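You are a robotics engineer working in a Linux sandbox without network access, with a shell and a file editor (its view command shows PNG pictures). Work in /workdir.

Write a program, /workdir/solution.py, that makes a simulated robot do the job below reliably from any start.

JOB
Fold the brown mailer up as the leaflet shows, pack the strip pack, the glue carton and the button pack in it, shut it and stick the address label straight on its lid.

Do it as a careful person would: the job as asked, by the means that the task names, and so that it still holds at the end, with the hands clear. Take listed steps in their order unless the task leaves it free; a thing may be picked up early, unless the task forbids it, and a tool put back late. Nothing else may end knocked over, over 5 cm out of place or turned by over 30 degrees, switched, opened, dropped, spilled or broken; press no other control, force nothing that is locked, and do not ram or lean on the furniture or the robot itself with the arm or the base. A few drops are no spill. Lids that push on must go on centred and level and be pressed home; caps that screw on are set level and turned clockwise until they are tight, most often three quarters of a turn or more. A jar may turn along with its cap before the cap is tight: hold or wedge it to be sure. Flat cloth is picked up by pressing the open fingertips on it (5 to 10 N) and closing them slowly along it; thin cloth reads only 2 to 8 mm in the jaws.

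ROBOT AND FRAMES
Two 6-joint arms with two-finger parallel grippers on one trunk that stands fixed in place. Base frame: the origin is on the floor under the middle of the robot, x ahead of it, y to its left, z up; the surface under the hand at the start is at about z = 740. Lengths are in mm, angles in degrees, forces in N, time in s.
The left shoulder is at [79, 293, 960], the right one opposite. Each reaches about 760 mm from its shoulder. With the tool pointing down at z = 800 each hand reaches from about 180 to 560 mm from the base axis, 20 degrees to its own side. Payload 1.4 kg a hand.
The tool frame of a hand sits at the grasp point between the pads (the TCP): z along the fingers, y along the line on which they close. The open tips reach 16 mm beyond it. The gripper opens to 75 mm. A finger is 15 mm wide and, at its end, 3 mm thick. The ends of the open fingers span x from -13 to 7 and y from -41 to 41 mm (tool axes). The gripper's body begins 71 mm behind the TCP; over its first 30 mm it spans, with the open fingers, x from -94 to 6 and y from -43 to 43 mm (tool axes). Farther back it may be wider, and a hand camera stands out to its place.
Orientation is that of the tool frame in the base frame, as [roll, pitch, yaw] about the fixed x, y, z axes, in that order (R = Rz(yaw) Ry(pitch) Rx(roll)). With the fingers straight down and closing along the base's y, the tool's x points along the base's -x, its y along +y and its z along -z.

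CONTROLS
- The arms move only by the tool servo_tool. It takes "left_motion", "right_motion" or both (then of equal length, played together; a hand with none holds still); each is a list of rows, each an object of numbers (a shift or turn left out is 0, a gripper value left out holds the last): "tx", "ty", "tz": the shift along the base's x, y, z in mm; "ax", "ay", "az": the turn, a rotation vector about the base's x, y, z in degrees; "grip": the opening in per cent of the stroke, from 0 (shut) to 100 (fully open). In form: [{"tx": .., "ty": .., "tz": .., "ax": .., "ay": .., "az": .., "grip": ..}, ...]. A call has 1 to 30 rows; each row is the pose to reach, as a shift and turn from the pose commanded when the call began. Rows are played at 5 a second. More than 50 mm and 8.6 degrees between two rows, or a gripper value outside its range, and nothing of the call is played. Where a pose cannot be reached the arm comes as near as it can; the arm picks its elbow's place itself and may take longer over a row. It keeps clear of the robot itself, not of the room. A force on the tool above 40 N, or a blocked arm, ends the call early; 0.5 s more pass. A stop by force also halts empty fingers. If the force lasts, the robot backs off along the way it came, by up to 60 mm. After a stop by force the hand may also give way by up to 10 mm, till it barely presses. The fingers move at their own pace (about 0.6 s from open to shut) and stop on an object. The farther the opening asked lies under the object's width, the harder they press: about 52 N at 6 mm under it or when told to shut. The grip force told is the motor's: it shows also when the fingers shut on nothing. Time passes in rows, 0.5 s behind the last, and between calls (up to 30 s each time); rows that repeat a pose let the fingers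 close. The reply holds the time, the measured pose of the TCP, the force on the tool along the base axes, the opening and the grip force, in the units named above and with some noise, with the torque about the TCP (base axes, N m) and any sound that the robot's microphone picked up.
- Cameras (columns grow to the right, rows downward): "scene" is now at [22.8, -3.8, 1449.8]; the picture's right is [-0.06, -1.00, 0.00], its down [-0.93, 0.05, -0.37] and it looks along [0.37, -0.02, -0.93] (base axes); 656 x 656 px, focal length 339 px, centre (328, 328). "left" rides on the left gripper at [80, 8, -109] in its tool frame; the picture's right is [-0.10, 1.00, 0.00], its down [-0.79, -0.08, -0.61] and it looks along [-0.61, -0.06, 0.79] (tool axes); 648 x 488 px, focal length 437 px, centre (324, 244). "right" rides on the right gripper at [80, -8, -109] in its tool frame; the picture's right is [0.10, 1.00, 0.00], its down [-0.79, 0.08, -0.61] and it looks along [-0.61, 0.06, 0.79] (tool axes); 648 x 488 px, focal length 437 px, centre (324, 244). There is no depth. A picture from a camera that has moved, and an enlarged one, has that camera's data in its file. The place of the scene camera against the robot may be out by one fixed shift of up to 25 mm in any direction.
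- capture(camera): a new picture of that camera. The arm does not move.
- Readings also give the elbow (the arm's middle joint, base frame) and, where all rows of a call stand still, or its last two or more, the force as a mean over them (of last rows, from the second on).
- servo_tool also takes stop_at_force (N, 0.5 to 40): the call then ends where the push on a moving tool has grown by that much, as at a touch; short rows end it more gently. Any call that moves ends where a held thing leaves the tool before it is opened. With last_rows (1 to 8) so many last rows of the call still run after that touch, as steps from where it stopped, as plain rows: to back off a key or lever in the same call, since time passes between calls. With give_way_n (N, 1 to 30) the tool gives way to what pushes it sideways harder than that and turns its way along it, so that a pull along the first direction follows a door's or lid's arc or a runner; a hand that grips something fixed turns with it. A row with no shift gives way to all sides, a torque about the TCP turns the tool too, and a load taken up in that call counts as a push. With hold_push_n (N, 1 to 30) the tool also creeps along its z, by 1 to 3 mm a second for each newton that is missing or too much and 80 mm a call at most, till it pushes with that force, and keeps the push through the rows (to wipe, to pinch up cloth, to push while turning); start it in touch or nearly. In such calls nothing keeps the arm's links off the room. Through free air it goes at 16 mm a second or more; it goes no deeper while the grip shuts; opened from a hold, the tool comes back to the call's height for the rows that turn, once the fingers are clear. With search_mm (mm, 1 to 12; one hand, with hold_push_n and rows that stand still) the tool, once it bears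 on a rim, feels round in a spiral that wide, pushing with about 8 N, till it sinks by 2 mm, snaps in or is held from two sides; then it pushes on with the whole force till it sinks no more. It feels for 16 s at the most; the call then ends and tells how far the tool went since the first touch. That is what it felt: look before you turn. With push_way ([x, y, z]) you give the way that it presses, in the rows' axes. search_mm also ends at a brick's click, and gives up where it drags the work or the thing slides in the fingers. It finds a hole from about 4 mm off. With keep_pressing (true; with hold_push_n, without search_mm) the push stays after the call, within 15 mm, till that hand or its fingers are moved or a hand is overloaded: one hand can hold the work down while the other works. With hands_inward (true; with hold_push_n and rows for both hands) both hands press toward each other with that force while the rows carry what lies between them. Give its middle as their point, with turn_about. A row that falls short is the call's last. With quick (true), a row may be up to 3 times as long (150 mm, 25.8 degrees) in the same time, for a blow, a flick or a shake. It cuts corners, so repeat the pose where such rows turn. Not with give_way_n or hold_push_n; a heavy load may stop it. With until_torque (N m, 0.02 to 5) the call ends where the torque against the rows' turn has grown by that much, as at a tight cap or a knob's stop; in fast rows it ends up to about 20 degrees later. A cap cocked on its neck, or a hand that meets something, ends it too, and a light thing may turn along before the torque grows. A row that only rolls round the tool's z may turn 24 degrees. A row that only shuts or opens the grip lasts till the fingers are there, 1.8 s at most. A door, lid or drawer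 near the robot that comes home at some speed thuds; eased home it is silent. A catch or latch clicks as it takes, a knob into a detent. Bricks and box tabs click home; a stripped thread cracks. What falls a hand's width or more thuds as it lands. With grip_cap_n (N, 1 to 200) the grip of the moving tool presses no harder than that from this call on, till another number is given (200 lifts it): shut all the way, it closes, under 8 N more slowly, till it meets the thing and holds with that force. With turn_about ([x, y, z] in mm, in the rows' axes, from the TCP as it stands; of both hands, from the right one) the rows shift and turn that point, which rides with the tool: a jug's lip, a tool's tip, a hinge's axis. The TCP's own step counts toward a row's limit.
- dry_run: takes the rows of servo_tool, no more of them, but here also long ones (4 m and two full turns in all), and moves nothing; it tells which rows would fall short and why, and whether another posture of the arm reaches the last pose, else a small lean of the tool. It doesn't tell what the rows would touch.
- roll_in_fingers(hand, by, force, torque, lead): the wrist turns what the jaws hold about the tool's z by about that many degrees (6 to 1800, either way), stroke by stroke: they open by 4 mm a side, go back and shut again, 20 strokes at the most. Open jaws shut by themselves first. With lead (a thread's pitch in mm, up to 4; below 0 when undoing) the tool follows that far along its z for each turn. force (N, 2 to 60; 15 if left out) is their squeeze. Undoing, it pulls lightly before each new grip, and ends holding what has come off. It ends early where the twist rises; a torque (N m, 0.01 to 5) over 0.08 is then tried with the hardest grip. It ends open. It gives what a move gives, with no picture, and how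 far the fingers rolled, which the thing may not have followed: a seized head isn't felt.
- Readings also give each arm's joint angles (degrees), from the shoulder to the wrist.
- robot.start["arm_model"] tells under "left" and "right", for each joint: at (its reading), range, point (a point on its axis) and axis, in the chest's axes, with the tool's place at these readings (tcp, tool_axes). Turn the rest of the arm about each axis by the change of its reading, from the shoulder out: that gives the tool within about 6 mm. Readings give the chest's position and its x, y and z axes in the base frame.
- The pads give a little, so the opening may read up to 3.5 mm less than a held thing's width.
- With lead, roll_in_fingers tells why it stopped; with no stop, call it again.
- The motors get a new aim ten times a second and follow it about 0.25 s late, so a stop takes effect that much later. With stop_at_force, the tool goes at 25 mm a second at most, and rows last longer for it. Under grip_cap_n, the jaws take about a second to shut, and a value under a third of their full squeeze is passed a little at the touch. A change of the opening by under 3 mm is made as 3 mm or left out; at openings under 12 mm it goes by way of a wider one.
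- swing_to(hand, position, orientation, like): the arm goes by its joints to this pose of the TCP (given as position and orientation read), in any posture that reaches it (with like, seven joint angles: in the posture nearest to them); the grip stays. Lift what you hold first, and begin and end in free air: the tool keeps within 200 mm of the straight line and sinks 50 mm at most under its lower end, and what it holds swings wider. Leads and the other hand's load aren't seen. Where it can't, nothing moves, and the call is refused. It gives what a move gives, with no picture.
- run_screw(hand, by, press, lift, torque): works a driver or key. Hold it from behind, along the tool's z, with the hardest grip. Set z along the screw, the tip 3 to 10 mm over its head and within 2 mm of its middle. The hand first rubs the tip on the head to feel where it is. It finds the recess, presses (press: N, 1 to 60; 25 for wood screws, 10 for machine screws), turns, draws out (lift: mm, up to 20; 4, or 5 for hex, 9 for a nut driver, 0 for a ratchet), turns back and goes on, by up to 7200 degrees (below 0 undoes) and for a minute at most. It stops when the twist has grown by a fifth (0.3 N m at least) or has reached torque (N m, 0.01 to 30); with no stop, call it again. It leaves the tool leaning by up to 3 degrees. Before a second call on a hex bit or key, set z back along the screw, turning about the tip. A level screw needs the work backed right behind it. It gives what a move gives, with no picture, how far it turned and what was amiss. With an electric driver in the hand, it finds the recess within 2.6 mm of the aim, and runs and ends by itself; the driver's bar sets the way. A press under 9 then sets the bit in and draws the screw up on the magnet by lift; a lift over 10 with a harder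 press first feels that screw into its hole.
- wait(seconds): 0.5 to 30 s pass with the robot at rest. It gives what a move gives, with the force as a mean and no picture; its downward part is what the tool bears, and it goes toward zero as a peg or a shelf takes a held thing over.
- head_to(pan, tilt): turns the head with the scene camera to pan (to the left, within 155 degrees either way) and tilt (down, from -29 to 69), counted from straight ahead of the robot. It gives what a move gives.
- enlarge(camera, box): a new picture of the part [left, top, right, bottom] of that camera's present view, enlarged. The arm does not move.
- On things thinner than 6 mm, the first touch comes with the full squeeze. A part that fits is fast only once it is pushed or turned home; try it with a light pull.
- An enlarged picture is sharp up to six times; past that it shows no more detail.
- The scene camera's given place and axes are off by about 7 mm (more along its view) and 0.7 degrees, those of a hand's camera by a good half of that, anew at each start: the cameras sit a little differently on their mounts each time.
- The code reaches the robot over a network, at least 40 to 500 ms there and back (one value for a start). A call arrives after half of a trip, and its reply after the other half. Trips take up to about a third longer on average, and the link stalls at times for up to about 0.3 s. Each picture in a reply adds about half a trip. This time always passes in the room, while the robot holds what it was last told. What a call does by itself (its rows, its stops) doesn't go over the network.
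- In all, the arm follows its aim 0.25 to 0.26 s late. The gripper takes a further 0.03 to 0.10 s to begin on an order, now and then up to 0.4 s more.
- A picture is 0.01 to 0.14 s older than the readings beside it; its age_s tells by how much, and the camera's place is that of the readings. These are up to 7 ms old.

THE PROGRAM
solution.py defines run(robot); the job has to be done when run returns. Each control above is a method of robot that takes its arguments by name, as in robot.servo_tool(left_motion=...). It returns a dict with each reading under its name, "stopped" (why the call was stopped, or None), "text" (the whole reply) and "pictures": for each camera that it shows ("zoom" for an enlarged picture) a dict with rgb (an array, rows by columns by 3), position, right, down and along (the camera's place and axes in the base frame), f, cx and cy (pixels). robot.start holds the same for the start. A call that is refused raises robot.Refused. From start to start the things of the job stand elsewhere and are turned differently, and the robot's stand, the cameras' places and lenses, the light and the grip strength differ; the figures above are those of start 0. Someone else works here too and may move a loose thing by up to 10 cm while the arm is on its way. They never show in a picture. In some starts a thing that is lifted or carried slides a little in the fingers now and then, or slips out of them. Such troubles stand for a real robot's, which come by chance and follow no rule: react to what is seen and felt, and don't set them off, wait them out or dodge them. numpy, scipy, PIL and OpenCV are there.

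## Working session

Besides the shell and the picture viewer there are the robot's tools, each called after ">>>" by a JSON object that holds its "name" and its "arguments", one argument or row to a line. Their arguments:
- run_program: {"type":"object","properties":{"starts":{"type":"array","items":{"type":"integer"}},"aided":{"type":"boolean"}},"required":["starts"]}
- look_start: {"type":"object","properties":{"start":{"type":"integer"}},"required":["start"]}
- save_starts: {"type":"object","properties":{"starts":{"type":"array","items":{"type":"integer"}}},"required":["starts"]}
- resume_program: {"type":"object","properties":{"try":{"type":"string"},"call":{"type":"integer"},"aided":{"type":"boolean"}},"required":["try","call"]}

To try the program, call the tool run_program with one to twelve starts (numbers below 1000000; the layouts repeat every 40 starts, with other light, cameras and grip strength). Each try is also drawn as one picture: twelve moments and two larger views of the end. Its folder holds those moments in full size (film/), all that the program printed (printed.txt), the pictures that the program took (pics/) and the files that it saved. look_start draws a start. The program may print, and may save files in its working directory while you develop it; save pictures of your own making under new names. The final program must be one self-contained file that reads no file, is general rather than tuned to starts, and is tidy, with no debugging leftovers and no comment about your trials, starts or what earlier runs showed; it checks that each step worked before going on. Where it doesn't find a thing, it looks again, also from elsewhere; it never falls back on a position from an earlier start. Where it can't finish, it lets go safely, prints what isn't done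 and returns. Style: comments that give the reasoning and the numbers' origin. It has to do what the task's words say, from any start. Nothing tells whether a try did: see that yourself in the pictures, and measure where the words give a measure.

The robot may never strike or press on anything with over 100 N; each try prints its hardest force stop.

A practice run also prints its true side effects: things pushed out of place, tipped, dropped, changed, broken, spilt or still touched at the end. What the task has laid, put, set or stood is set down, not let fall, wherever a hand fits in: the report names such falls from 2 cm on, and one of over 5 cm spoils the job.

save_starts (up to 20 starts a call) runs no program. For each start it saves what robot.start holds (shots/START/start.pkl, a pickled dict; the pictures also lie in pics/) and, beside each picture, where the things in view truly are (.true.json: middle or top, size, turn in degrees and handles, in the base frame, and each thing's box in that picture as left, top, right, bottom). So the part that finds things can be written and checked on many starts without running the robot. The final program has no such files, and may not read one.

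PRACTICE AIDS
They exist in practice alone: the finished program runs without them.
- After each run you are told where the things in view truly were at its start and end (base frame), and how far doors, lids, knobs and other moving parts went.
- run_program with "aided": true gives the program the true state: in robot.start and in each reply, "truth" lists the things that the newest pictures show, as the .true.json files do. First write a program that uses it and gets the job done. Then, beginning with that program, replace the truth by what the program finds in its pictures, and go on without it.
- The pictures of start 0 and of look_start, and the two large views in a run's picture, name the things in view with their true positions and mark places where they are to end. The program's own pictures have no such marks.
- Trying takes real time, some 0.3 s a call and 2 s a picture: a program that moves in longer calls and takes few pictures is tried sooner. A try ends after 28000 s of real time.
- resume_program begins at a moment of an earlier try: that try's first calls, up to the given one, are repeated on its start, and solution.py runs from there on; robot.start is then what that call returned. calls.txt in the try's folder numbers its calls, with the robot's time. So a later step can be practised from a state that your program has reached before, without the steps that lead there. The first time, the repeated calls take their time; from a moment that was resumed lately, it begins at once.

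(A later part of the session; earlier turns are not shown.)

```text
truly, at the start (base frame, mm): brown mailer middle [408.0, 42.0, 741.0], turned -74.0 degrees; strip pack middle [374.0, 445.0, 757.0], turned 59.0 degrees; brown mailer inside top [412.0, 43.0, 743.0], turned -74.0 degrees; glue carton middle [438.0, 406.0, 757.0], turned 59.0 degrees; button pack middle [502.0, 367.0, 757.0], turned 59.0 degrees; address label middle [408.0, -348.0, 815.0], turned -83.0 degrees; brown mailer left inner wall middle [347.0, 257.0, 741.0], turned to 0.0 degrees (shut 90.0, open 0.0); brown mailer left wall top middle [357.0, 219.0, 741.0], turned to 0.0 degrees (shut 90.0, open 0.0); brown mailer left outer wall middle [368.0, 181.0, 741.0], turned to 0.0 degrees (shut 90.0, open 0.0); brown mailer front wall middle [309.0, 14.0, 741.0], turned to 0.0 degrees (shut 90.0, open 0.0); order picking board middle [438.0, 406.0, 744.0], turned 59.0 degrees; brown mailer left back ear middle [469.0, 199.0, 741.0], turned to 0.0 degrees (shut 90.0, open 0.0); brown mailer right front ear middle [346.0, -116.0, 741.0], turned to -0.0 degrees (shut 90.0, open 0.0); brown mailer left front ear middle [273.0, 144.0, 741.0], turned to -0.0 degrees (shut 90.0, open 0.0); brown mailer right outer wall middle [447.0, -98.0, 741.0], turned to 0.0 degrees (shut 90.0, open 0.0); brown mailer left lid wing middle [571.0, 217.0, 741.0], turned to 0.0 degrees (shut 90.0, open 0.0)
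truly, at the end (base frame, mm): brown mailer middle [423.0, 11.0, 741.0], turned -69.0 degrees; button pack middle [418.0, -50.0, 751.0], turned 20.0 degrees; address label middle [424.0, -354.0, 816.0], turned -84.0 degrees; label feeder middle [443.0, -344.0, 777.0], turned -83.0 degrees; order picking board middle [439.0, 406.0, 744.0], turned 59.0 degrees; brown mailer left wall top middle [385.0, 109.0, 815.0], turned to 83.2 degrees (shut 90.0, open 0.0); brown mailer left outer wall middle [384.0, 112.0, 778.0], turned to 89.7 degrees (shut 90.0, open 0.0); brown mailer left inner wall middle [386.0, 106.0, 779.0], turned to 96.2 degrees (shut 90.0, open 0.0); brown mailer left lid wing middle [390.0, 97.0, 785.0], turned to 100.1 degrees (shut 90.0, open 0.0); brown mailer left front ear middle [351.0, 96.0, 777.0], turned to 89.6 degrees (shut 90.0, open 0.0); brown mailer right front ear middle [426.0, -100.0, 777.0], turned to 89.6 degrees (shut 90.0, open 0.0); brown mailer right wall top middle [460.0, -87.0, 814.0], turned to 91.7 degrees (shut 90.0, open 0.0); brown mailer right outer wall middle [461.0, -90.0, 778.0], turned to 89.6 degrees (shut 90.0, open 0.0); brown mailer right inner wall middle [459.0, -84.0, 778.0], turned to 87.8 degrees (shut 90.0, open 0.0); brown mailer right lid wing middle [456.0, -74.0, 785.0], turned to 103.0 degrees (shut 90.0, open 0.0); brown mailer lid middle [423.0, 11.0, 812.0], turned to 91.1 degrees (shut 90.0, open 0.0)
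truly, parts that move: brown mailer left inner wall turns from 90 (shut) to 0 (open) degrees: 0 at the start, -0.6 to 109.3 on the way, 96.2 at the end; brown mailer left wall top turns from 90 (shut) to 0 (open) degrees: 0 at the start, -0.8 to 93.5 on the way, 83.2 at the end; brown mailer left outer wall turns from 90 (shut) to 0 (open) degrees: 0 at the start, -0.8 to 90.4 on the way, 89.7 at the end; brown mailer front wall turns from 90 (shut) to 0 (open) degrees: 0 at the start, -0.3 to 117.7 on the way, 89.3 at the end; brown mailer left back ear turns from 90 (shut) to 0 (open) degrees: 0 at the start, -19.6 to 151.2 on the way, 89.6 at the end; brown mailer right front ear turns from 90 (shut) to 0 (open) degrees: -0 at the start, -1 to 167.6 on the way, 89.6 at the end; brown mailer left front ear turns from 90 (shut) to 0 (open) degrees: -0 at the start, -0 to 159.5 on the way, 89.6 at the end; brown mailer right outer wall turns from 90 (shut) to 0 (open) degrees: 0 at the start, -3 to 90.4 on the way, 89.6 at the end
Laying the label on: an arm was stopped on its way
Laying the label on: an arm was stopped on its way
Laying the label on: an arm was stopped on its way
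Laying the label on: an arm was stopped on its way
FAILED Failed('Laying the label on did not work') [2452, 2316, 2242, 459]
cpu 227 mem 237

start 55: the program ran to its end; ended at 1863 s after 741 calls; force stops 3, the hardest at 45 N; side effects: none; picture: runs/108_start55/film.png
truly, at the start (base frame, mm): brown mailer middle [333.0, 54.0, 741.0], turned -99.0 degrees; strip pack middle [672.0, 358.0, 757.0], turned -63.0 degrees; brown mailer inside top [337.0, 54.0, 743.0], turned -99.0 degrees; glue carton middle [605.0, 324.0, 757.0], turned -63.0 degrees; button pack middle [537.0, 291.0, 757.0], turned -63.0 degrees; address label middle [382.0, -396.0, 815.0], turned -99.0 degrees; brown mailer right front ear middle [211.0, -63.0, 741.0], turned to -0.0 degrees (shut 90.0, open 0.0); brown mailer right outer wall middle [310.0, -89.0, 741.0], turned to 0.0 degrees (shut 90.0, open 0.0); brown mailer right wall top middle [304.0, -128.0, 741.0], turned to 0.0 degrees (shut 90.0, open 0.0); brown mailer front wall middle [231.0, 70.0, 741.0], turned to 0.0 degrees (shut 90.0, open 0.0); brown mailer right inner wall middle [298.0, -167.0, 741.0], turned to 0.0 degrees (shut 90.0, open 0.0); brown mailer right back ear middle [412.0, -95.0, 741.0], turned to 0.0 degrees (shut 90.0, open 0.0); brown mailer back wall middle [435.0, 38.0, 741.0], turned to -0.0 degrees (shut 90.0, open 0.0); brown mailer left front ear middle [254.0, 204.0, 741.0], turned to -0.0 degrees (shut 90.0, open 0.0); brown mailer left outer wall middle [356.0, 197.0, 741.0], turned to 0.0 degrees (shut 90.0, open 0.0); brown mailer right lid wing middle [516.0, -101.0, 741.0], turned to 0.0 degrees (shut 90.0, open 0.0)
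truly, at the end (base frame, mm): brown mailer middle [424.0, -18.0, 741.0], turned -70.0 degrees; button pack middle [420.0, -74.0, 751.0], turned 20.0 degrees; address label middle [429.0, -38.0, 814.0], turned -70.0 degrees; label feeder middle [415.0, -402.0, 777.0], turned -99.0 degrees; brown mailer right front ear middle [424.0, -129.0, 777.0], turned to 89.6 degrees (shut 90.0, open 0.0); brown mailer right wall top middle [459.0, -117.0, 814.0], turned to 92.1 degrees (shut 90.0, open 0.0); brown mailer right outer wall middle [460.0, -120.0, 778.0], turned to 89.6 degrees (shut 90.0, open 0.0); brown mailer right inner wall middle [458.0, -113.0, 778.0], turned to 87.3 degrees (shut 90.0, open 0.0); brown mailer left wall top middle [388.0, 81.0, 815.0], turned to 85.1 degrees (shut 90.0, open 0.0); brown mailer right lid wing middle [456.0, -106.0, 785.0], turned to 97.0 degrees (shut 90.0, open 0.0); order picking board middle [605.0, 324.0, 744.0], turned -63.0 degrees; brown mailer left outer wall middle [387.0, 84.0, 778.0], turned to 89.6 degrees (shut 90.0, open 0.0); brown mailer left inner wall middle [390.0, 78.0, 779.0], turned to 94.3 degrees (shut 90.0, open 0.0); brown mailer left front ear middle [354.0, 69.0, 777.0], turned to 89.6 degrees (shut 90.0, open 0.0); brown mailer left lid wing middle [394.0, 69.0, 785.0], turned to 100.3 degrees (shut 90.0, open 0.0); brown mailer front wall middle [361.0, -40.0, 778.0], turned to 89.4 degrees (shut 90.0, open 0.0)
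truly, parts that move: brown mailer right front ear turns from 90 (shut) to 0 (open) degrees: -0 at the start, -0 to 158.9 on the way, 89.6 at the end; brown mailer right outer wall turns from 90 (shut) to 0 (open) degrees: 0 at the start, -2 to 90.3 on the way, 89.6 at the end; brown mailer right wall top turns from 90 (shut) to 0 (open) degrees: 0 at the start, -0.3 to 99.7 on the way, 92.1 at the end; brown mailer front wall turns from 90 (shut) to 0 (open) degrees: 0 at the start, 0 to 124.7 on the way, 89.4 at the end; brown mailer right inner wall turns from 90 (shut) to 0 (open) degrees: 0 at the start, -0.4 to 99.2 on the way, 87.3 at the end; brown mailer right back ear turns from 90 (shut) to 0 (open) degrees: 0 at the start, -20.4 to 156.2 on the way, 89.6 at the end; brown mailer back wall turns from 90 (shut) to 0 (open) degrees: -0 at the start, -0 to 144.9 on the way, 90.6 at the end; brown mailer left front ear turns from 90 (shut) to 0 (open) degrees: -0 at the start, -0 to 156.3 on the way, 89.6 at the end
Packing the strip pack: the strip pack is not between the fingers
Laying the label on: an arm was stopped on its way
Laying the label on: an arm was stopped on its way
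Laying the label on: an arm was stopped on its way
label [ -1.8 -20.7] -0.1908520622432679
label [ -1.8 -20.7] -0.21073264156387755
ALL DONE
cpu 240 mem 250

start 57: the program ran to its end; ended at 1719 s after 768 calls; force stops 0; side effects: none; picture: runs/108_start57/film.png
truly, at the start (base frame, mm): brown mailer middle [402.0, 5.0, 741.0], turned -108.0 degrees; strip pack middle [624.0, 452.0, 757.0], turned -2.0 degrees; brown mailer inside top [406.0, 4.0, 743.0], turned -108.0 degrees; glue carton middle [621.0, 377.0, 757.0], turned -2.0 degrees; button pack middle [619.0, 302.0, 757.0], turned -2.0 degrees; address label middle [447.0, -414.0, 815.0], turned -74.0 degrees; brown mailer right front ear middle [264.0, -92.0, 741.0], turned to -0.0 degrees (shut 90.0, open 0.0); brown mailer front wall middle [304.0, 37.0, 741.0], turned to 0.0 degrees (shut 90.0, open 0.0); brown mailer right outer wall middle [357.0, -133.0, 741.0], turned to 0.0 degrees (shut 90.0, open 0.0); brown mailer right wall top middle [345.0, -171.0, 741.0], turned to 0.0 degrees (shut 90.0, open 0.0); brown mailer right inner wall middle [333.0, -208.0, 741.0], turned to 0.0 degrees (shut 90.0, open 0.0); brown mailer right back ear middle [457.0, -155.0, 741.0], turned to 0.0 degrees (shut 90.0, open 0.0); brown mailer back wall middle [500.0, -26.0, 741.0], turned to -0.0 degrees (shut 90.0, open 0.0); brown mailer left front ear middle [347.0, 165.0, 741.0], turned to -0.0 degrees (shut 90.0, open 0.0); brown mailer left outer wall middle [446.0, 143.0, 741.0], turned to 0.0 degrees (shut 90.0, open 0.0); brown mailer left wall top middle [459.0, 181.0, 741.0], turned to 0.0 degrees (shut 90.0, open 0.0)
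truly, at the end (base frame, mm): brown mailer middle [442.0, -26.0, 741.0], turned -76.0 degrees; button pack middle [430.0, -79.0, 751.0], turned 12.0 degrees; address label middle [446.0, -48.0, 814.0], turned -76.0 degrees; label feeder middle [479.0, -405.0, 777.0], turned -74.0 degrees; brown mailer right front ear middle [431.0, -136.0, 777.0], turned to 89.6 degrees (shut 90.0, open 0.0); brown mailer right wall top middle [467.0, -128.0, 815.0], turned to 89.8 degrees (shut 90.0, open 0.0); brown mailer right outer wall middle [468.0, -131.0, 778.0], turned to 89.6 degrees (shut 90.0, open 0.0); brown mailer right inner wall middle [466.0, -124.0, 779.0], turned to 89.6 degrees (shut 90.0, open 0.0); brown mailer right lid wing middle [466.0, -120.0, 785.0], turned to 89.6 degrees (shut 90.0, open 0.0); brown mailer left wall top middle [417.0, 77.0, 815.0], turned to 80.3 degrees (shut 90.0, open 0.0); order picking board middle [622.0, 375.0, 744.0], turned -2.0 degrees; brown mailer left outer wall middle [416.0, 80.0, 778.0], turned to 89.7 degrees (shut 90.0, open 0.0); brown mailer left front ear middle [382.0, 68.0, 777.0], turned to 89.6 degrees (shut 90.0, open 0.0); brown mailer left inner wall middle [418.0, 73.0, 780.0], turned to 99.1 degrees (shut 90.0, open 0.0); brown mailer left lid wing middle [421.0, 65.0, 785.0], turned to 99.3 degrees (shut 90.0, open 0.0); brown mailer front wall middle [377.0, -41.0, 778.0], turned to 89.4 degrees (shut 90.0, open 0.0)
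truly, parts that move: brown mailer right front ear turns from 90 (shut) to 0 (open) degrees: -0 at the start, -1 to 169.8 on the way, 89.6 at the end; brown mailer front wall turns from 90 (shut) to 0 (open) degrees: 0 at the start, 0 to 120.4 on the way, 89.4 at the end; brown mailer right outer wall turns from 90 (shut) to 0 (open) degrees: 0 at the start, -3.7 to 90.4 on the way, 89.6 at the end; brown mailer right wall top turns from 90 (shut) to 0 (open) degrees: 0 at the start, -1.1 to 99.5 on the way, 89.8 at the end; brown mailer right inner wall turns from 90 (shut) to 0 (open) degrees: 0 at the start, -0.8 to 109.5 on the way, 89.6 at the end; brown mailer right back ear turns from 90 (shut) to 0 (open) degrees: 0 at the start, -21 to 157.8 on the way, 89.6 at the end; brown mailer back wall turns from 90 (shut) to 0 (open) degrees: -0 at the start, -0 to 145.2 on the way, 90.6 at the end; brown mailer left front ear turns from 90 (shut) to 0 (open) degrees: -0 at the start, -0 to 157.2 on the way, 89.6 at the end
Packing the button pack: the button pack is not between the fingers
label [ -3.  -22.3] -0.39781971367728897
label [ -2.8 -22.3] -0.39508957266645867
ALL DONE
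cpu 223 mem 263

start 59: the program ran to its end; ended at 1508 s after 669 calls; force stops 0; side effects: none; picture: runs/108_start59/film.png
truly, at the start (base frame, mm): brown mailer middle [367.0, 18.0, 741.0], turned -71.0 degrees; strip pack middle [557.0, 361.0, 757.0], turned 134.0 degrees; brown mailer inside top [371.0, 19.0, 743.0], turned -71.0 degrees; glue carton middle [611.0, 412.0, 757.0], turned 134.0 degrees; button pack middle [665.0, 464.0, 757.0], turned 134.0 degrees; address label middle [363.0, -364.0, 815.0], turned -81.0 degrees; brown mailer front wall middle [270.0, -16.0, 741.0], turned to 0.0 degrees (shut 90.0, open 0.0); brown mailer left front ear middle [227.0, 113.0, 741.0], turned to -0.0 degrees (shut 90.0, open 0.0); brown mailer right front ear middle [315.0, -143.0, 741.0], turned to -0.0 degrees (shut 90.0, open 0.0); brown mailer left outer wall middle [320.0, 155.0, 741.0], turned to 0.0 degrees (shut 90.0, open 0.0); brown mailer right outer wall middle [414.0, -119.0, 741.0], turned to 0.0 degrees (shut 90.0, open 0.0); brown mailer left wall top middle [307.0, 193.0, 741.0], turned to 0.0 degrees (shut 90.0, open 0.0); brown mailer back wall middle [465.0, 51.0, 741.0], turned to -0.0 degrees (shut 90.0, open 0.0); brown mailer right wall top middle [427.0, -157.0, 741.0], turned to 0.0 degrees (shut 90.0, open 0.0); brown mailer left inner wall middle [294.0, 230.0, 741.0], turned to 0.0 degrees (shut 90.0, open 0.0); brown mailer left back ear middle [419.0, 179.0, 741.0], turned to 0.0 degrees (shut 90.0, open 0.0)
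truly, at the end (base frame, mm): brown mailer middle [421.0, -16.0, 741.0], turned -68.0 degrees; button pack middle [416.0, -77.0, 751.0], turned 111.0 degrees; address label middle [428.0, -36.0, 814.0], turned -69.0 degrees; label feeder middle [396.0, -359.0, 777.0], turned -81.0 degrees; brown mailer right front ear middle [426.0, -127.0, 777.0], turned to 89.6 degrees (shut 90.0, open 0.0); brown mailer right wall top middle [460.0, -113.0, 814.0], turned to 92.0 degrees (shut 90.0, open 0.0); brown mailer right outer wall middle [461.0, -116.0, 778.0], turned to 89.6 degrees (shut 90.0, open 0.0); brown mailer left wall top middle [381.0, 82.0, 815.0], turned to 79.9 degrees (shut 90.0, open 0.0); brown mailer right inner wall middle [459.0, -110.0, 778.0], turned to 87.5 degrees (shut 90.0, open 0.0); brown mailer right lid wing middle [456.0, -101.0, 785.0], turned to 100.1 degrees (shut 90.0, open 0.0); order picking board middle [612.0, 413.0, 744.0], turned 134.0 degrees; brown mailer left outer wall middle [380.0, 85.0, 778.0], turned to 89.7 degrees (shut 90.0, open 0.0); brown mailer left inner wall middle [382.0, 78.0, 780.0], turned to 99.5 degrees (shut 90.0, open 0.0); brown mailer left lid wing middle [387.0, 70.0, 785.0], turned to 99.3 degrees (shut 90.0, open 0.0); brown mailer left front ear middle [347.0, 68.0, 777.0], turned to 89.6 degrees (shut 90.0, open 0.0); brown mailer front wall middle [359.0, -41.0, 778.0], turned to 89.4 degrees (shut 90.0, open 0.0)
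truly, parts that move: brown mailer front wall turns from 90 (shut) to 0 (open) degrees: 0 at the start, 0 to 120.8 on the way, 89.4 at the end; brown mailer left front ear turns from 90 (shut) to 0 (open) degrees: -0 at the start, -0 to 161.7 on the way, 89.6 at the end; brown mailer right front ear turns from 90 (shut) to 0 (open) degrees: -0 at the start, -1 to 162.3 on the way, 89.6 at the end; brown mailer left outer wall turns from 90 (shut) to 0 (open) degrees: 0 at the start, -0.5 to 90.4 on the way, 89.7 at the end; brown mailer right outer wall turns from 90 (shut) to 0 (open) degrees: 0 at the start, -0.5 to 90.3 on the way, 89.6 at the end; brown mailer left wall top turns from 90 (shut) to 0 (open) degrees: 0 at the start, -0.9 to 89.4 on the way, 79.9 at the end; brown mailer back wall turns from 90 (shut) to 0 (open) degrees: -0 at the start, -0 to 144.6 on the way, 90.6 at the end; brown mailer right wall top turns from 90 (shut) to 0 (open) degrees: 0 at the start, 0 to 99.7 on the way, 92 at the end
label [ -0.6 -20.6] -1.844447970883032
label [ -0.6 -20.5] -1.8129221409743954
ALL DONE
cpu 208 mem 252

start 62: the program ran to its end; ended at 1744 s after 770 calls; force stops 0; side effects: none; picture: runs/108_start62/film.png
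truly, at the start (base frame, mm): brown mailer middle [411.0, -56.0, 741.0], turned -102.0 degrees; strip pack middle [650.0, 380.0, 757.0], turned -20.0 degrees; brown mailer inside top [415.0, -57.0, 743.0], turned -102.0 degrees; glue carton middle [624.0, 310.0, 757.0], turned -20.0 degrees; button pack middle [598.0, 240.0, 757.0], turned -20.0 degrees; address label middle [472.0, -408.0, 815.0], turned -79.0 degrees; label feeder middle [504.0, -402.0, 777.0], turned -79.0 degrees; brown mailer right inner wall middle [365.0, -275.0, 741.0], turned to 0.0 degrees (shut 90.0, open 0.0); brown mailer right wall top middle [373.0, -237.0, 741.0], turned to 0.0 degrees (shut 90.0, open 0.0); brown mailer right outer wall middle [381.0, -198.0, 741.0], turned to 0.0 degrees (shut 90.0, open 0.0); brown mailer right back ear middle [483.0, -209.0, 741.0], turned to 0.0 degrees (shut 90.0, open 0.0); brown mailer right front ear middle [284.0, -167.0, 741.0], turned to -0.0 degrees (shut 90.0, open 0.0); brown mailer right lid wing middle [586.0, -220.0, 741.0], turned to 0.0 degrees (shut 90.0, open 0.0)
truly, at the end (base frame, mm): brown mailer middle [430.0, -3.0, 741.0], turned -68.0 degrees; strip pack middle [465.0, 20.0, 751.0], turned -64.0 degrees; button pack middle [425.0, -48.0, 751.0], turned 25.0 degrees; address label middle [437.0, -24.0, 814.0], turned -68.0 degrees; label feeder middle [504.0, -402.0, 777.0], turned -79.0 degrees; brown mailer left wall top middle [391.0, 95.0, 815.0], turned to 82.8 degrees (shut 90.0, open 0.0); brown mailer left outer wall middle [390.0, 98.0, 778.0], turned to 89.7 degrees (shut 90.0, open 0.0); brown mailer right front ear middle [435.0, -114.0, 777.0], turned to 89.6 degrees (shut 90.0, open 0.0); brown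 mailer left inner wall middle [392.0, 91.0, 779.0], turned to 96.6 degrees (shut 90.0, open 0.0); brown mailer left lid wing middle [397.0, 83.0, 785.0], turned to 99.2 degrees (shut 90.0, open 0.0); brown mailer right wall top middle [470.0, -100.0, 815.0], turned to 83.1 degrees (shut 90.0, open 0.0); brown mailer left front ear middle [357.0, 81.0, 777.0], turned to 89.6 degrees (shut 90.0, open 0.0); order picking board middle [625.0, 310.0, 744.0], turned -20.0 degrees; brown mailer right outer wall middle [471.0, -104.0, 778.0], turned to 89.7 degrees (shut 90.0, open 0.0); brown mailer right inner wall middle [468.0, -97.0, 779.0], turned to 96.3 degrees (shut 90.0, open 0.0); brown mailer right lid wing middle [465.0, -87.0, 785.0], turned to 103.0 degrees (shut 90.0, open 0.0)
truly, parts that move: brown mailer right inner wall turns from 90 (shut) to 0 (open) degrees: 0 at the start, -0.2 to 99.7 on the way, 96.3 at the end; brown mailer right wall top turns from 90 (shut) to 0 (open) degrees: 0 at the start, 0 to 99.8 on the way, 83.1 at the end; brown mailer right outer wall turns from 90 (shut) to 0 (open) degrees: 0 at the start, -0.5 to 90.3 on the way, 89.7 at the end; brown mailer right back ear turns from 90 (shut) to 0 (open) degrees: 0 at the start, -9 to 155.3 on the way, 89.6 at the end; brown mailer right front ear turns from 90 (shut) to 0 (open) degrees: -0 at the start, -1 to 159.7 on the way, 89.6 at the end; brown mailer right lid wing turns from 90 (shut) to 0 (open) degrees: 0 at the start, 0 to 172 on the way, 103 at the end; brown mailer left front ear turns from 90 (shut) to 0 (open) degrees: -0 at the start, -0 to 158.4 on the way, 89.6 at the end; brown mailer left inner wall turns from 90 (shut) to 0 (open) degrees: 0 at the start,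 -0.8 to 112.4 on the way, 96.6 at the end
label [ -3.3 -21.7] -0.3092382990854639
label [ -3.3 -21.6] -0.3198446387557908
ALL DONE
cpu 219 mem 268

start 63: the program ran to its end; ended at 1902 s after 808 calls; force stops 2, the hardest at 57 N; side effects: none; picture: runs/108_start63/film.png
truly, at the start (base frame, mm): brown mailer middle [341.0, -64.0, 741.0], turned -82.0 degrees; strip pack middle [589.0, 263.0, 757.0], turned 159.0 degrees; brown mailer inside top [345.0, -63.0, 743.0], turned -82.0 degrees; glue carton middle [617.0, 333.0, 757.0], turned 159.0 degrees; button pack middle [644.0, 402.0, 757.0], turned 159.0 degrees; address label middle [425.0, -404.0, 815.0], turned -99.0 degrees; brown mailer front wall middle [240.0, -79.0, 741.0], turned to 0.0 degrees (shut 90.0, open 0.0); brown mailer left front ear middle [221.0, 55.0, 741.0], turned to -0.0 degrees (shut 90.0, open 0.0); brown mailer left outer wall middle [320.0, 79.0, 741.0], turned to 0.0 degrees (shut 90.0, open 0.0); brown mailer right front ear middle [260.0, -212.0, 741.0], turned to -0.0 degrees (shut 90.0, open 0.0); brown mailer back wall middle [443.0, -49.0, 741.0], turned to -0.0 degrees (shut 90.0, open 0.0); brown mailer left wall top middle [315.0, 119.0, 741.0], turned to 0.0 degrees (shut 90.0, open 0.0); brown mailer right outer wall middle [362.0, -207.0, 741.0], turned to 0.0 degrees (shut 90.0, open 0.0); brown mailer left back ear middle [422.0, 84.0, 741.0], turned to 0.0 degrees (shut 90.0, open 0.0); brown mailer left inner wall middle [309.0, 158.0, 741.0], turned to 0.0 degrees (shut 90.0, open 0.0); brown mailer right wall top middle [368.0, -247.0, 741.0], turned to 0.0 degrees (shut 90.0, open 0.0)
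truly, at the end (base frame, mm): brown mailer middle [444.0, -28.0, 741.0], turned -76.0 degrees; button pack middle [438.0, -82.0, 751.0], turned -168.0 degrees; address label middle [453.0, -50.0, 814.0], turned -75.0 degrees; label feeder middle [458.0, -409.0, 777.0], turned -99.0 degrees; brown mailer right front ear middle [435.0, -139.0, 777.0], turned to 89.6 degrees (shut 90.0, open 0.0); brown mailer right wall top middle [470.0, -130.0, 814.0], turned to 92.1 degrees (shut 90.0, open 0.0); brown mailer right outer wall middle [471.0, -134.0, 778.0], turned to 89.6 degrees (shut 90.0, open 0.0); brown mailer right inner wall middle [469.0, -127.0, 778.0], turned to 87.3 degrees (shut 90.0, open 0.0); brown mailer right lid wing middle [468.0, -117.0, 785.0], turned to 99.9 degrees (shut 90.0, open 0.0); brown mailer left wall top middle [418.0, 73.0, 815.0], turned to 78.4 degrees (shut 90.0, open 0.0); order picking board middle [618.0, 334.0, 744.0], turned 158.0 degrees; brown mailer left outer wall middle [417.0, 77.0, 778.0], turned to 89.7 degrees (shut 90.0, open 0.0); brown mailer left front ear middle [382.0, 64.0, 777.0], turned to 89.6 degrees (shut 90.0, open 0.0); brown mailer left inner wall middle [419.0, 70.0, 780.0], turned to 100.9 degrees (shut 90.0, open 0.0); brown mailer left lid wing middle [422.0, 61.0, 785.0], turned to 99.8 degrees (shut 90.0, open 0.0); brown mailer front wall middle [379.0, -45.0, 778.0], turned to 89.4 degrees (shut 90.0, open 0.0)
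truly, parts that move: brown mailer front wall turns from 90 (shut) to 0 (open) degrees: 0 at the start, -0.2 to 120.9 on the way, 89.4 at the end; brown mailer left front ear turns from 90 (shut) to 0 (open) degrees: -0 at the start, -0 to 157.4 on the way, 89.6 at the end; brown mailer left outer wall turns from 90 (shut) to 0 (open) degrees: 0 at the start, -0.3 to 90.4 on the way, 89.7 at the end; brown mailer right front ear turns from 90 (shut) to 0 (open) degrees: -0 at the start, -0 to 165.7 on the way, 89.6 at the end; brown mailer back wall turns from 90 (shut) to 0 (open) degrees: -0 at the start, -0 to 145.3 on the way, 90.6 at the end; brown mailer left wall top turns from 90 (shut) to 0 (open) degrees: 0 at the start, -1.3 to 82.1 on the way, 78.4 at the end; brown mailer right outer wall turns from 90 (shut) to 0 (open) degrees: 0 at the start, -2.1 to 90.3 on the way, 89.6 at the end; brown mailer left back ear turns from 90 (shut) to 0 (open) degrees: 0 at the start, -9.2 to 149.5 on the way, 89.6 at the end
Folding back: an arm was stopped on its way
Laying the label on: an arm was stopped on its way
Laying the label on: an arm was stopped on its way
label [  0.9 -21.5] -0.14726772018436393
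label [  0.9 -21.6] -0.1283929642392675
ALL DONE
cpu 230 mem 265

start 76: the program ran to its end; ended at 2252 s after 808 calls; force stops 0; side effects: none; picture: runs/108_start76/film.png
truly, at the start (base frame, mm): brown mailer middle [365.0, -1.0, 741.0], turned -83.0 degrees; strip pack middle [617.0, 342.0, 757.0], turned -90.0 degrees; brown mailer inside top [369.0, 0.0, 743.0], turned -83.0 degrees; glue carton middle [542.0, 343.0, 757.0], turned -90.0 degrees; button pack middle [467.0, 343.0, 757.0], turned -90.0 degrees; address label middle [374.0, -343.0, 815.0], turned -82.0 degrees; label feeder middle [406.0, -338.0, 777.0], turned -82.0 degrees; brown mailer right inner wall middle [391.0, -223.0, 741.0], turned to 0.0 degrees (shut 90.0, open 0.0); brown mailer right wall top middle [387.0, -184.0, 741.0], turned to 0.0 degrees (shut 90.0, open 0.0); brown mailer right front ear middle [280.0, -147.0, 741.0], turned to -0.0 degrees (shut 90.0, open 0.0); brown mailer right outer wall middle [382.0, -145.0, 741.0], turned to 0.0 degrees (shut 90.0, open 0.0); brown mailer left inner wall middle [338.0, 222.0, 741.0], turned to 0.0 degrees (shut 90.0, open 0.0); brown mailer right back ear middle [482.0, -123.0, 741.0], turned to 0.0 degrees (shut 90.0, open 0.0); brown mailer left wall top middle [343.0, 183.0, 741.0], turned to 0.0 degrees (shut 90.0, open 0.0); order picking board middle [542.0, 343.0, 744.0], turned -90.0 degrees; brown mailer front wall middle [263.0, -13.0, 741.0], turned to 0.0 degrees (shut 90.0, open 0.0)
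truly, at the end (base frame, mm): brown mailer middle [440.0, -23.0, 741.0], turned -69.0 degrees; button pack middle [441.0, -82.0, 751.0], turned -68.0 degrees; address label middle [441.0, -47.0, 814.0], turned -70.0 degrees; label feeder middle [406.0, -338.0, 777.0], turned -82.0 degrees; order picking board middle [543.0, 343.0, 744.0], turned -90.0 degrees; brown mailer right front ear middle [443.0, -135.0, 777.0], turned to 89.6 degrees (shut 90.0, open 0.0); brown mailer right wall top middle [477.0, -122.0, 815.0], turned to 89.5 degrees (shut 90.0, open 0.0); brown mailer right outer wall middle [478.0, -125.0, 778.0], turned to 89.6 degrees (shut 90.0, open 0.0); brown mailer right inner wall middle [476.0, -118.0, 779.0], turned to 89.9 degrees (shut 90.0, open 0.0); brown mailer left wall top middle [402.0, 75.0, 815.0], turned to 86.8 degrees (shut 90.0, open 0.0); brown mailer right lid wing middle [473.0, -109.0, 785.0], turned to 100.6 degrees (shut 90.0, open 0.0); brown mailer left outer wall middle [401.0, 78.0, 778.0], turned to 89.6 degrees (shut 90.0, open 0.0); brown mailer left inner wall middle [404.0, 71.0, 779.0], turned to 92.6 degrees (shut 90.0, open 0.0); brown mailer left front ear middle [368.0, 62.0, 777.0], turned to 89.6 degrees (shut 90.0, open 0.0); brown mailer right back ear middle [511.0, -109.0, 776.0], turned to 89.6 degrees (shut 90.0, open 0.0); brown mailer left lid wing middle [408.0, 63.0, 785.0], turned to 100.5 degrees (shut 90.0, open 0.0)
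truly, parts that move: brown mailer right inner wall turns from 90 (shut) to 0 (open) degrees: 0 at the start, -0.8 to 108.4 on the way, 89.9 at the end; brown mailer right wall top turns from 90 (shut) to 0 (open) degrees: 0 at the start, -1 to 99.3 on the way, 89.5 at the end; brown mailer right front ear turns from 90 (shut) to 0 (open) degrees: -0 at the start, -1.4 to 172 on the way, 89.6 at the end; brown mailer right outer wall turns from 90 (shut) to 0 (open) degrees: 0 at the start, -3.6 to 90.4 on the way, 89.6 at the end; brown mailer left inner wall turns from 90 (shut) to 0 (open) degrees: 0 at the start, -0.5 to 109.6 on the way, 92.6 at the end; brown mailer right back ear turns from 90 (shut) to 0 (open) degrees: 0 at the start, -9.2 to 154.4 on the way, 89.6 at the end; brown mailer left wall top turns from 90 (shut) to 0 (open) degrees: 0 at the start, -0.8 to 99.3 on the way, 86.8 at the end; brown mailer front wall turns from 90 (shut) to 0 (open) degrees: 0 at the start, 0 to 110.9 on the way, 89.5 at the end
Folding back: an arm was stopped on its way
label [ -6.8 -22.9] -1.1423099723712593
label [ -8.6 -22.9] -1.1372930555686571
ALL DONE
cpu 251 mem 236
```

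```bash
cd /workdir
cp -r src src_108; for s in 45 53 55 63; do echo == $s; grep -a -A9 "== .*Laying" runs/108_start$s/tell.txt | grep -av "^--" | cut -c1-230 | head -22; done
```

```text
== 45
== 1570.7 Laying the label on () (29,)
1584 before [-0.2 -1.3 -1.1]
1586 at label [-2.8  3.8 -4.2]
  !! 1587.1 stopped in row 2 (right hand): the force on the tool passed its limit at 40 N (the readings are from after the
Laying the label on: an arm was stopped on its way
    1587.1 stopped in row 2 (right hand): the force on the tool passed its limit at 40 [[0, -1, 1, 1, -1, 1], [1, 3, 1, 1, 5, 0], [0, -1, 0], [-2, 0, 4]] []
   1597 [426.  14.  23.]   
== 1596.8 Laying the label on () (29,)
1609 before [-0.8 -0.6 -1.9]
1610 at label [-3.4  3.4 -3.8]
1612 gripped 0.30 [ 2.7  0.2 13.3]
1616 lifted [ 0.7 -2.1  2.2]
   1616 [426.  14.  23.]   
1634 above [-0.9  0.  -3.1] F17 box[427.7   8.   22.8   0. ] back=91
1636 touch [-2.3  0.  -4.4] F17
1640 low [ 0.3 -4.1  3.4] F15
1645 out [-1.2 -1.7 -2.4] F16
== 53
== 1781.5 Laying the label on () (30,)
1797 before [-0.8 -0.6 -2.2]
1799 at label [-3.2  2.4 -3.9]
  !! 1800.8 stopped in row 2 (right hand): the force on the tool passed its limit at 40 N (the readings are from after the
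Laying the label on: an arm was stopped on its way
    1800.8 stopped in row 2 (right hand): the force on the tool passed its limit at 40 [[0, -1, 0, 1, -1, 1], [1, 3, 0, 1, 4, 0], [1, -1, -1], [-1, 0, 2]] []
   1812 [424.  12.  21.]   
== 1812.4 Laying the label on () (30,)
1827 before [-0.4 -0.1  0.4]
1829 at label [-3.8  1.3 -4.9]
  !! 1830.6 stopped in row 2 (right hand): the force on the tool passed its limit at 42 N (the readings are from after the
Laying the label on: an arm was stopped on its way
    1830.6 stopped in row 2 (right hand): the force on the tool passed its limit at 42 [[0, 1, -1, -1, 1, 0], [2, 3, -1, 0, 5, 0], [0, 0, 0], [-6, 0, 6]] []
   1842 [424.  11.  21.]   
== 1842.4 Laying the label on () (30,)
1858 before [ 0.6 -2.4  2.2]
1861 at label [-2.8  1.9 -3.8]
  !! 1861.9 stopped in row 2 (right hand): the force on the tool passed its limit at 40 N (the readings are from after the
Laying the label on: an arm was stopped on its way
    1861.9 stopped in row 2 (right hand): the force on the tool passed its limit at 40 [[0, -1, 1, 0, -1, -1], [1, 2, 0, 3, 4, 0], [1, 0, 0], [-1, -1, 1]] []
   1874 [424.  11.  21.]   
== 1873.5 Laying the label on () (30,)
== 55
== 1650.8 Laying the label on () (26,)
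1666 before [-0.7 -0.7 -1.3]
1668 at label [-4.4  4.  -6.2]
  !! 1669.9 stopped in row 1 (right hand): the force on the tool passed its limit at 40 N (the readings are from after the
Laying the label on: an arm was stopped on its way
    1669.9 stopped in row 1 (right hand): the force on the tool passed its limit at 40 [[-1, -1, 0, 1, -1, 0], [1, 2, -1, 2, 4, 0], [0, 0, -1], [0, 0, 1]] []
   1682 [423. -20.  19.]   
== 1681.7 Laying the label on () (26,)
1696 before [-0.2 -0.6 -1.3]
1698 at label [-3.3  3.6 -5.4]
  !! 1699.9 stopped in row 3 (right hand): the force on the tool passed its limit at 40 N (the readings are from after the
Laying the label on: an arm was stopped on its way
    1699.9 stopped in row 3 (right hand): the force on the tool passed its limit at 40 [[0, 1, -1, -1, -1, -1], [1, 3, -1, 1, 4, 0], [-1, -1, 0], [-3, 0, 1]] []
   1712 [423. -20.  19.]   
== 1712.0 Laying the label on () (26,)
1727 before [-0.8  0.7 -2.3]
1729 at label [-3.2  3.1 -5.4]
  !! 1730.7 stopped in row 2 (right hand): the force on the tool passed its limit at 45 N (the readings are from after the
Laying the label on: an arm was stopped on its way
    1730.7 stopped in row 2 (right hand): the force on the tool passed its limit at 45 [[0, -1, 1, 1, 0, -1], [2, 3, -1, 0, 4, 1], [0, 0, 0], [-1, 0, -1]] []
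   1743 [423. -20.  19.]   
== 1742.6 Laying the label on () (26,)
== 63
== 1730.0 Laying the label on () (23,)
1746 before [ 0.4 -0.3  1.6]
1748 at label [-2.7  3.  -4.1]
  !! 1748.9 stopped in row 2 (right hand): the force on the tool passed its limit at 57 N (the readings are from after the
Laying the label on: an arm was stopped on its way
    1748.9 stopped in row 2 (right hand): the force on the tool passed its limit at 57 [[0, 0, 0, 1, -1, 1], [1, 2, 0, 2, 3, 0], [0, 0, 0], [1, -1, 4]] []
   1760 [447. -27.  14.]   
== 1760.3 Laying the label on () (23,)
1774 before [-1.2  1.  -1.9]
1776 at label [-2.3  3.4 -3.6]
  !! 1777.5 stopped in row 2 (right hand): the force on the tool passed its limit at 40 N (the readings are from after the
Laying the label on: an arm was stopped on its way
    1777.5 stopped in row 2 (right hand): the force on the tool passed its limit at 40 [[0, 0, 0, -1, 1, -1], [1, 2, 0, 1, 3, 1], [0, 0, 0], [1, 0, 1]] []
   1789 [447. -27.  14.]   
== 1788.7 Laying the label on () (23,)
1802 before [-0.6  0.1 -1.4]
1804 at label [-3.2  3.9 -2.8]
1806 gripped 5.90 [-4.1  3.7 -4.3]
1811 lifted [1.6 1.  0.8]
   1811 [447. -27.  14.]   
1829 above [-3.3 -0.3 -4. ] F14 Linn=101 back=91
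1831 touch [-2.3 -1.  -1.5] F14
```

```bash
cd /workdir; for s in 49 63 76 46; do echo == $s; grep -a -B7 -A2 "^Folding\|^Packing the glue" runs/108_start$s/tell.txt | cut -c1-230 | head -14; done; echo; grep -a -B6 "not between" runs/108_start{46,55,57}/tell.txt | cut -c17-200
```

```text
== 49
203 push [-0.7  1.2  4.2] F17
209 up [14.1  0.1 -1. ] F16 box[382.6  70.   -3.4   9. ] back=9
210 off  F17
   225 [375.  69.  -3.] tilt=10 back=10  
== 224.6 Folding front (1, (205, 10, -28), 0) (17,)
235 hold [-5.9  0.2 -3.4] F24 box[381.6  70.   -3.4   0. ]
  !! 244.2 stopped in row 9 (left hand): the force on the tool passed its limit at 40 N (the readings are from after the 
Folding front: an arm was stopped on its way
    244.2 stopped in row 9 (left hand): the force on the tool passed its limit at 40  [[1, -2, 2, -3, 1, 2], [0, 7, 4, 0, 1, 0], [9, 2, -1], [1, -1, 4]] []
   262 [375.  69.  -3.] tilt=14 front=-1  
== 63
   211 [369. -45.   4.]   
   leg [364.3 -46.7   4.1] [368.9 -45.2   4.5]
== 211.2 Folding back (1, 12, -5) (-21, 3)
219 hold [-3.4  0.5 -4.6] F17
226 down [-0.9  1.2  0.9] F18
228 push [ 3.9  3.2 -1.4] F18
  !! 230.9 left hand out of reach, approached as far as the arm can: row 9 (row 9: the arm would meet the other arm; short by 5.0 mm and 3.0 degrees)
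Folding back: an arm was stopped on its way
    230.9  [[-2, -2, -4, 3, 0, -1], [0, 6, 3, 0, 9, -1], [-10, 0, -5], [6, 0, 17]] ['left hand out of reach, approached as far as the arm can: row 9 (row 9: the arm would meet the other arm; short by 5.0 mm and 3.0 degrees)']
   248 [367. -47.   4.] back=0  
== 76
   calibrated 170.1 [ 0.7  1.8 15.5]
   170 [360.   1.   7.]   
== 198.4 Folding back (1, 12, -5) (-1,)
220 hold [-7.7  0.9 -5.7] F17 box[365.   -0.7   6.9   0. ]
230 down [-0.3  2.   5.7] F18
232 push [2.8 1.6 4.6] F18
  !! 235.1 left hand out of reach, approached as far as the arm can: row 8 (row 8: the arm would meet the other arm; short by 6.0 mm and 1.0 degrees)
Folding back: an arm was stopped on its way
    235.1  [[-3, -2, -5, 5, -1, -2], [0, 6, 3, 2, 10, -2], [-11, 0, -5], [5, -1, 17]] ['left hand out of reach, approached as far as the arm can: row 8 (row 8: the arm would meet the other arm; short by 6.0 mm and 1.0 degrees)']
   254 [358.  -0.   7.] back=-0  
== 46
1163 at pack [ 0.3 -0.8 18.9]
1167 gripped 28.8 [ 0.5  5.7 18.1]
1169 lifted 28.8 35N [-4.1  0.7 -4.5]
1179 above 28.8 [-7.   3.4 -3.1]
1182 low 28.8 [-1.4  1.1 -0.3]
1184 down 28.8 [-2.   0.7 16.4]
  !! 1185.4 stopped in row 2 (left hand): the force on the tool passed its limit at 40 N (the readings are from after the 
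Packing the glue carton: an arm was stopped on its way
    1185.4 stopped in row 2 (left hand): the force on the tool passed its limit at 40  [[0, 2, 1, -3, 1, 0], [0, 0, 0, 0, 0, 0], [-1, 0, 3], [-1, 0, 0]] []
   1198 [390.  92.  -0.]   

/tell.txt-== 977.6 Packing the strip pack ('strip pack', -21, 17) (14,)
/tell.txt-   grasp strip pack [444.3 330.  749. ] 180.0 0 15
/tell.txt-    strip pack ([450.0, 333.0, 757.0], [125.0, 36.0, 16.0], -156.0, 0, [749.0, 765.0])
/tell.txt-1009 over pack [-1.1 -0.5  0. ] back=89
/tell.txt-1012 at pack [ 0.1  1.1 19.3]
/tell.txt-1017 gripped 0.0 [ 8.7  3.  18.3]
/tell.txt:Packing the strip pack: the strip pack is not between the fingers

/tell.txt-== 1023.0 Packing the strip pack ('strip pack', -21, np.int64(24)) (14,)
/tell.txt-   grasp strip pack [442.1 347.8 749. ] 180.0 0 15
/tell.txt-    strip pack ([448.0, 351.0, 757.0], [125.0, 36.0, 16.0], -157.0, 0, [749.0, 765.0])
/tell.txt-1042 over pack [-0.9 -1.4  0.6]
/tell.txt-1044 at pack [-0.4 -0.  19.5]
/tell.txt-1049 gripped 0.0 [11.1  0.6 18.2]
/tell.txt:Packing the strip pack: the strip pack is not between the fingers

/tell.txt-== 1054.7 Packing the strip pack ('strip pack', -21, 17) (14,)
/tell.txt-   grasp strip pack [441.7 358.3 749. ] 180.0 0 15
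/tell.txt-    strip pack ([450.0, 363.0, 757.0], [125.0, 36.0, 16.0], -155.0, 0, [749.0, 765.0])
/tell.txt-1072 over pack [-0.4 -0.7  0.9]
/tell.txt-1074 at pack [-1.2 -0.  19.8]
/tell.txt-1078 gripped 0.0 [-0.6  4.9  3.8]
/tell.txt:Packing the strip pack: the strip pack is not between the fingers

/tell.txt-== 1060.3 Packing the strip pack ('strip pack', -21, 17) (21,)
/tell.txt-   grasp strip pack [662.2 363.7 749. ] 4.029337510737665e-16 -18 20
/tell.txt-    strip pack ([672.0, 358.0, 757.0], [125.0, 36.0, 16.0], -63.0, 0, [749.0, 765.0])
/tell.txt-1082 over pack [ 0.9 -2.8  3. ]
/tell.txt-1086 at pack [ 2.5 -2.  12.5]
/tell.txt-1091 gripped 25.7 [10.2  2.4 14.6]
/tell.txt:Packing the strip pack: the strip pack is not between the fingers

/tell.txt-== 1160.6 Packing the button pack ('button pack', 10, np.int64(24)) (43,)
/tell.txt-   grasp button pack [621.2 307.5 749. ] 180.0 0 25
/tell.txt-    button pack ([619.0, 302.0, 757.0], [56.0, 42.0, 16.0], -2.0, 0, [749.0, 765.0])
/tell.txt-1184 over pack [-0.3  1.1  5.5]
/tell.txt-1187 at pack [1.9 2.1 8.9]
/tell.txt-1192 gripped 0.0 [4.2 0.9 7.6]
/tell.txt:Packing the button pack: the button pack is not between the fingers
```

```bash
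cd /workdir; ls runs/108_start53/pics | grep right.png | tail -5; ls runs/108_start53/film; python3 - <<'E'
import cv2,glob,numpy as np
f=sorted(glob.glob('/workdir/runs/108_start53/pics/*_right.png'))[-4:]
ims=[cv2.imread(x) for x in f]
cv2.imwrite('/workdir/v/m.png',np.vstack([np.hstack(ims[:2]),np.hstack(ims[2:])]))
E
grep -a "at label\|gripped" runs/108_start*/tell.txt | grep -a -A1 "at label" | grep -av "^--" | cut -c15-90 | paste - - | head -30
```

```text
088_right.png
751_right.png
766_right.png
782_right.png
797_right.png
00_0s.png
01_57s.png
02_109s.png
03_176s.png
04_267s.png
05_432s.png
06_617s.png
07_816s.png
08_1024s.png
09_1270s.png
10_1566s.png
11_1906s.png
45/tell.txt:1586 at label [-2.8  3.8 -4.2]	45/tell.txt:1610 at label [-3.4  3.4 -3.8]
45/tell.txt:1612 gripped 0.30 [ 2.7  0.2 13.3]	46/tell.txt:1574 at label [-1.2  1.4 -2.4]
46/tell.txt:1575 gripped 0.20 [ 8.8 -7.2 11.8]	48/tell.txt:1615 at label [-2.4  3.7 -3.4]
48/tell.txt:1616 gripped 0.20 [ 8.  -5.2 13.6]	49/tell.txt:1728 at label [-1.7  1.  -0.1]
49/tell.txt:1730 gripped 0.30 [11.1 -5.9 13.4]	51/tell.txt:1576 at label [-4.8  7.1 -5.5]
51/tell.txt:1578 gripped 1.30 [-1.6  3.9  0.1]	53/tell.txt:1799 at label [-3.2  2.4 -3.9]
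53/tell.txt:1829 at label [-3.8  1.3 -4.9]	53/tell.txt:1861 at label [-2.8  1.9 -3.8]
53/tell.txt:1891 at label [-2.9  2.  -3.7]	55/tell.txt:542 gripped 2.3 [ 1.2 -1.1 -1.6] front=71 back=84
55/tell.txt:1668 at label [-4.4  4.  -6.2]	55/tell.txt:1698 at label [-3.3  3.6 -5.4]
55/tell.txt:1729 at label [-3.2  3.1 -5.4]	55/tell.txt:1760 at label [-3.6  3.6 -5.6]
55/tell.txt:1762 gripped 8.20 [-0.5 -0.3  1. ]	57/tell.txt:1630 at label [-2.9  2.  -2.4]
57/tell.txt:1632 gripped 0.30 [ 7.5 -4.7 11.6]	59/tell.txt:1418 at label [-3.8  4.5 -4.5]
59/tell.txt:1420 gripped 0.30 [ 4.7 -1.6 11.2]	62/tell.txt:1654 at label [-1.9  3.5 -2.3]
62/tell.txt:1655 gripped 0.20 [ 9.8 -7.7 13.6]	63/tell.txt:1748 at label [-2.7  3.  -4.1]
63/tell.txt:1776 at label [-2.3  3.4 -3.6]	63/tell.txt:1804 at label [-3.2  3.9 -2.8]
63/tell.txt:1806 gripped 5.90 [-4.1  3.7 -4.3]	76/tell.txt:2139 at label [-2.5  5.2 -3.8]
76/tell.txt:2142 gripped 0.30 [ 5.8  0.4 11.2]	
```

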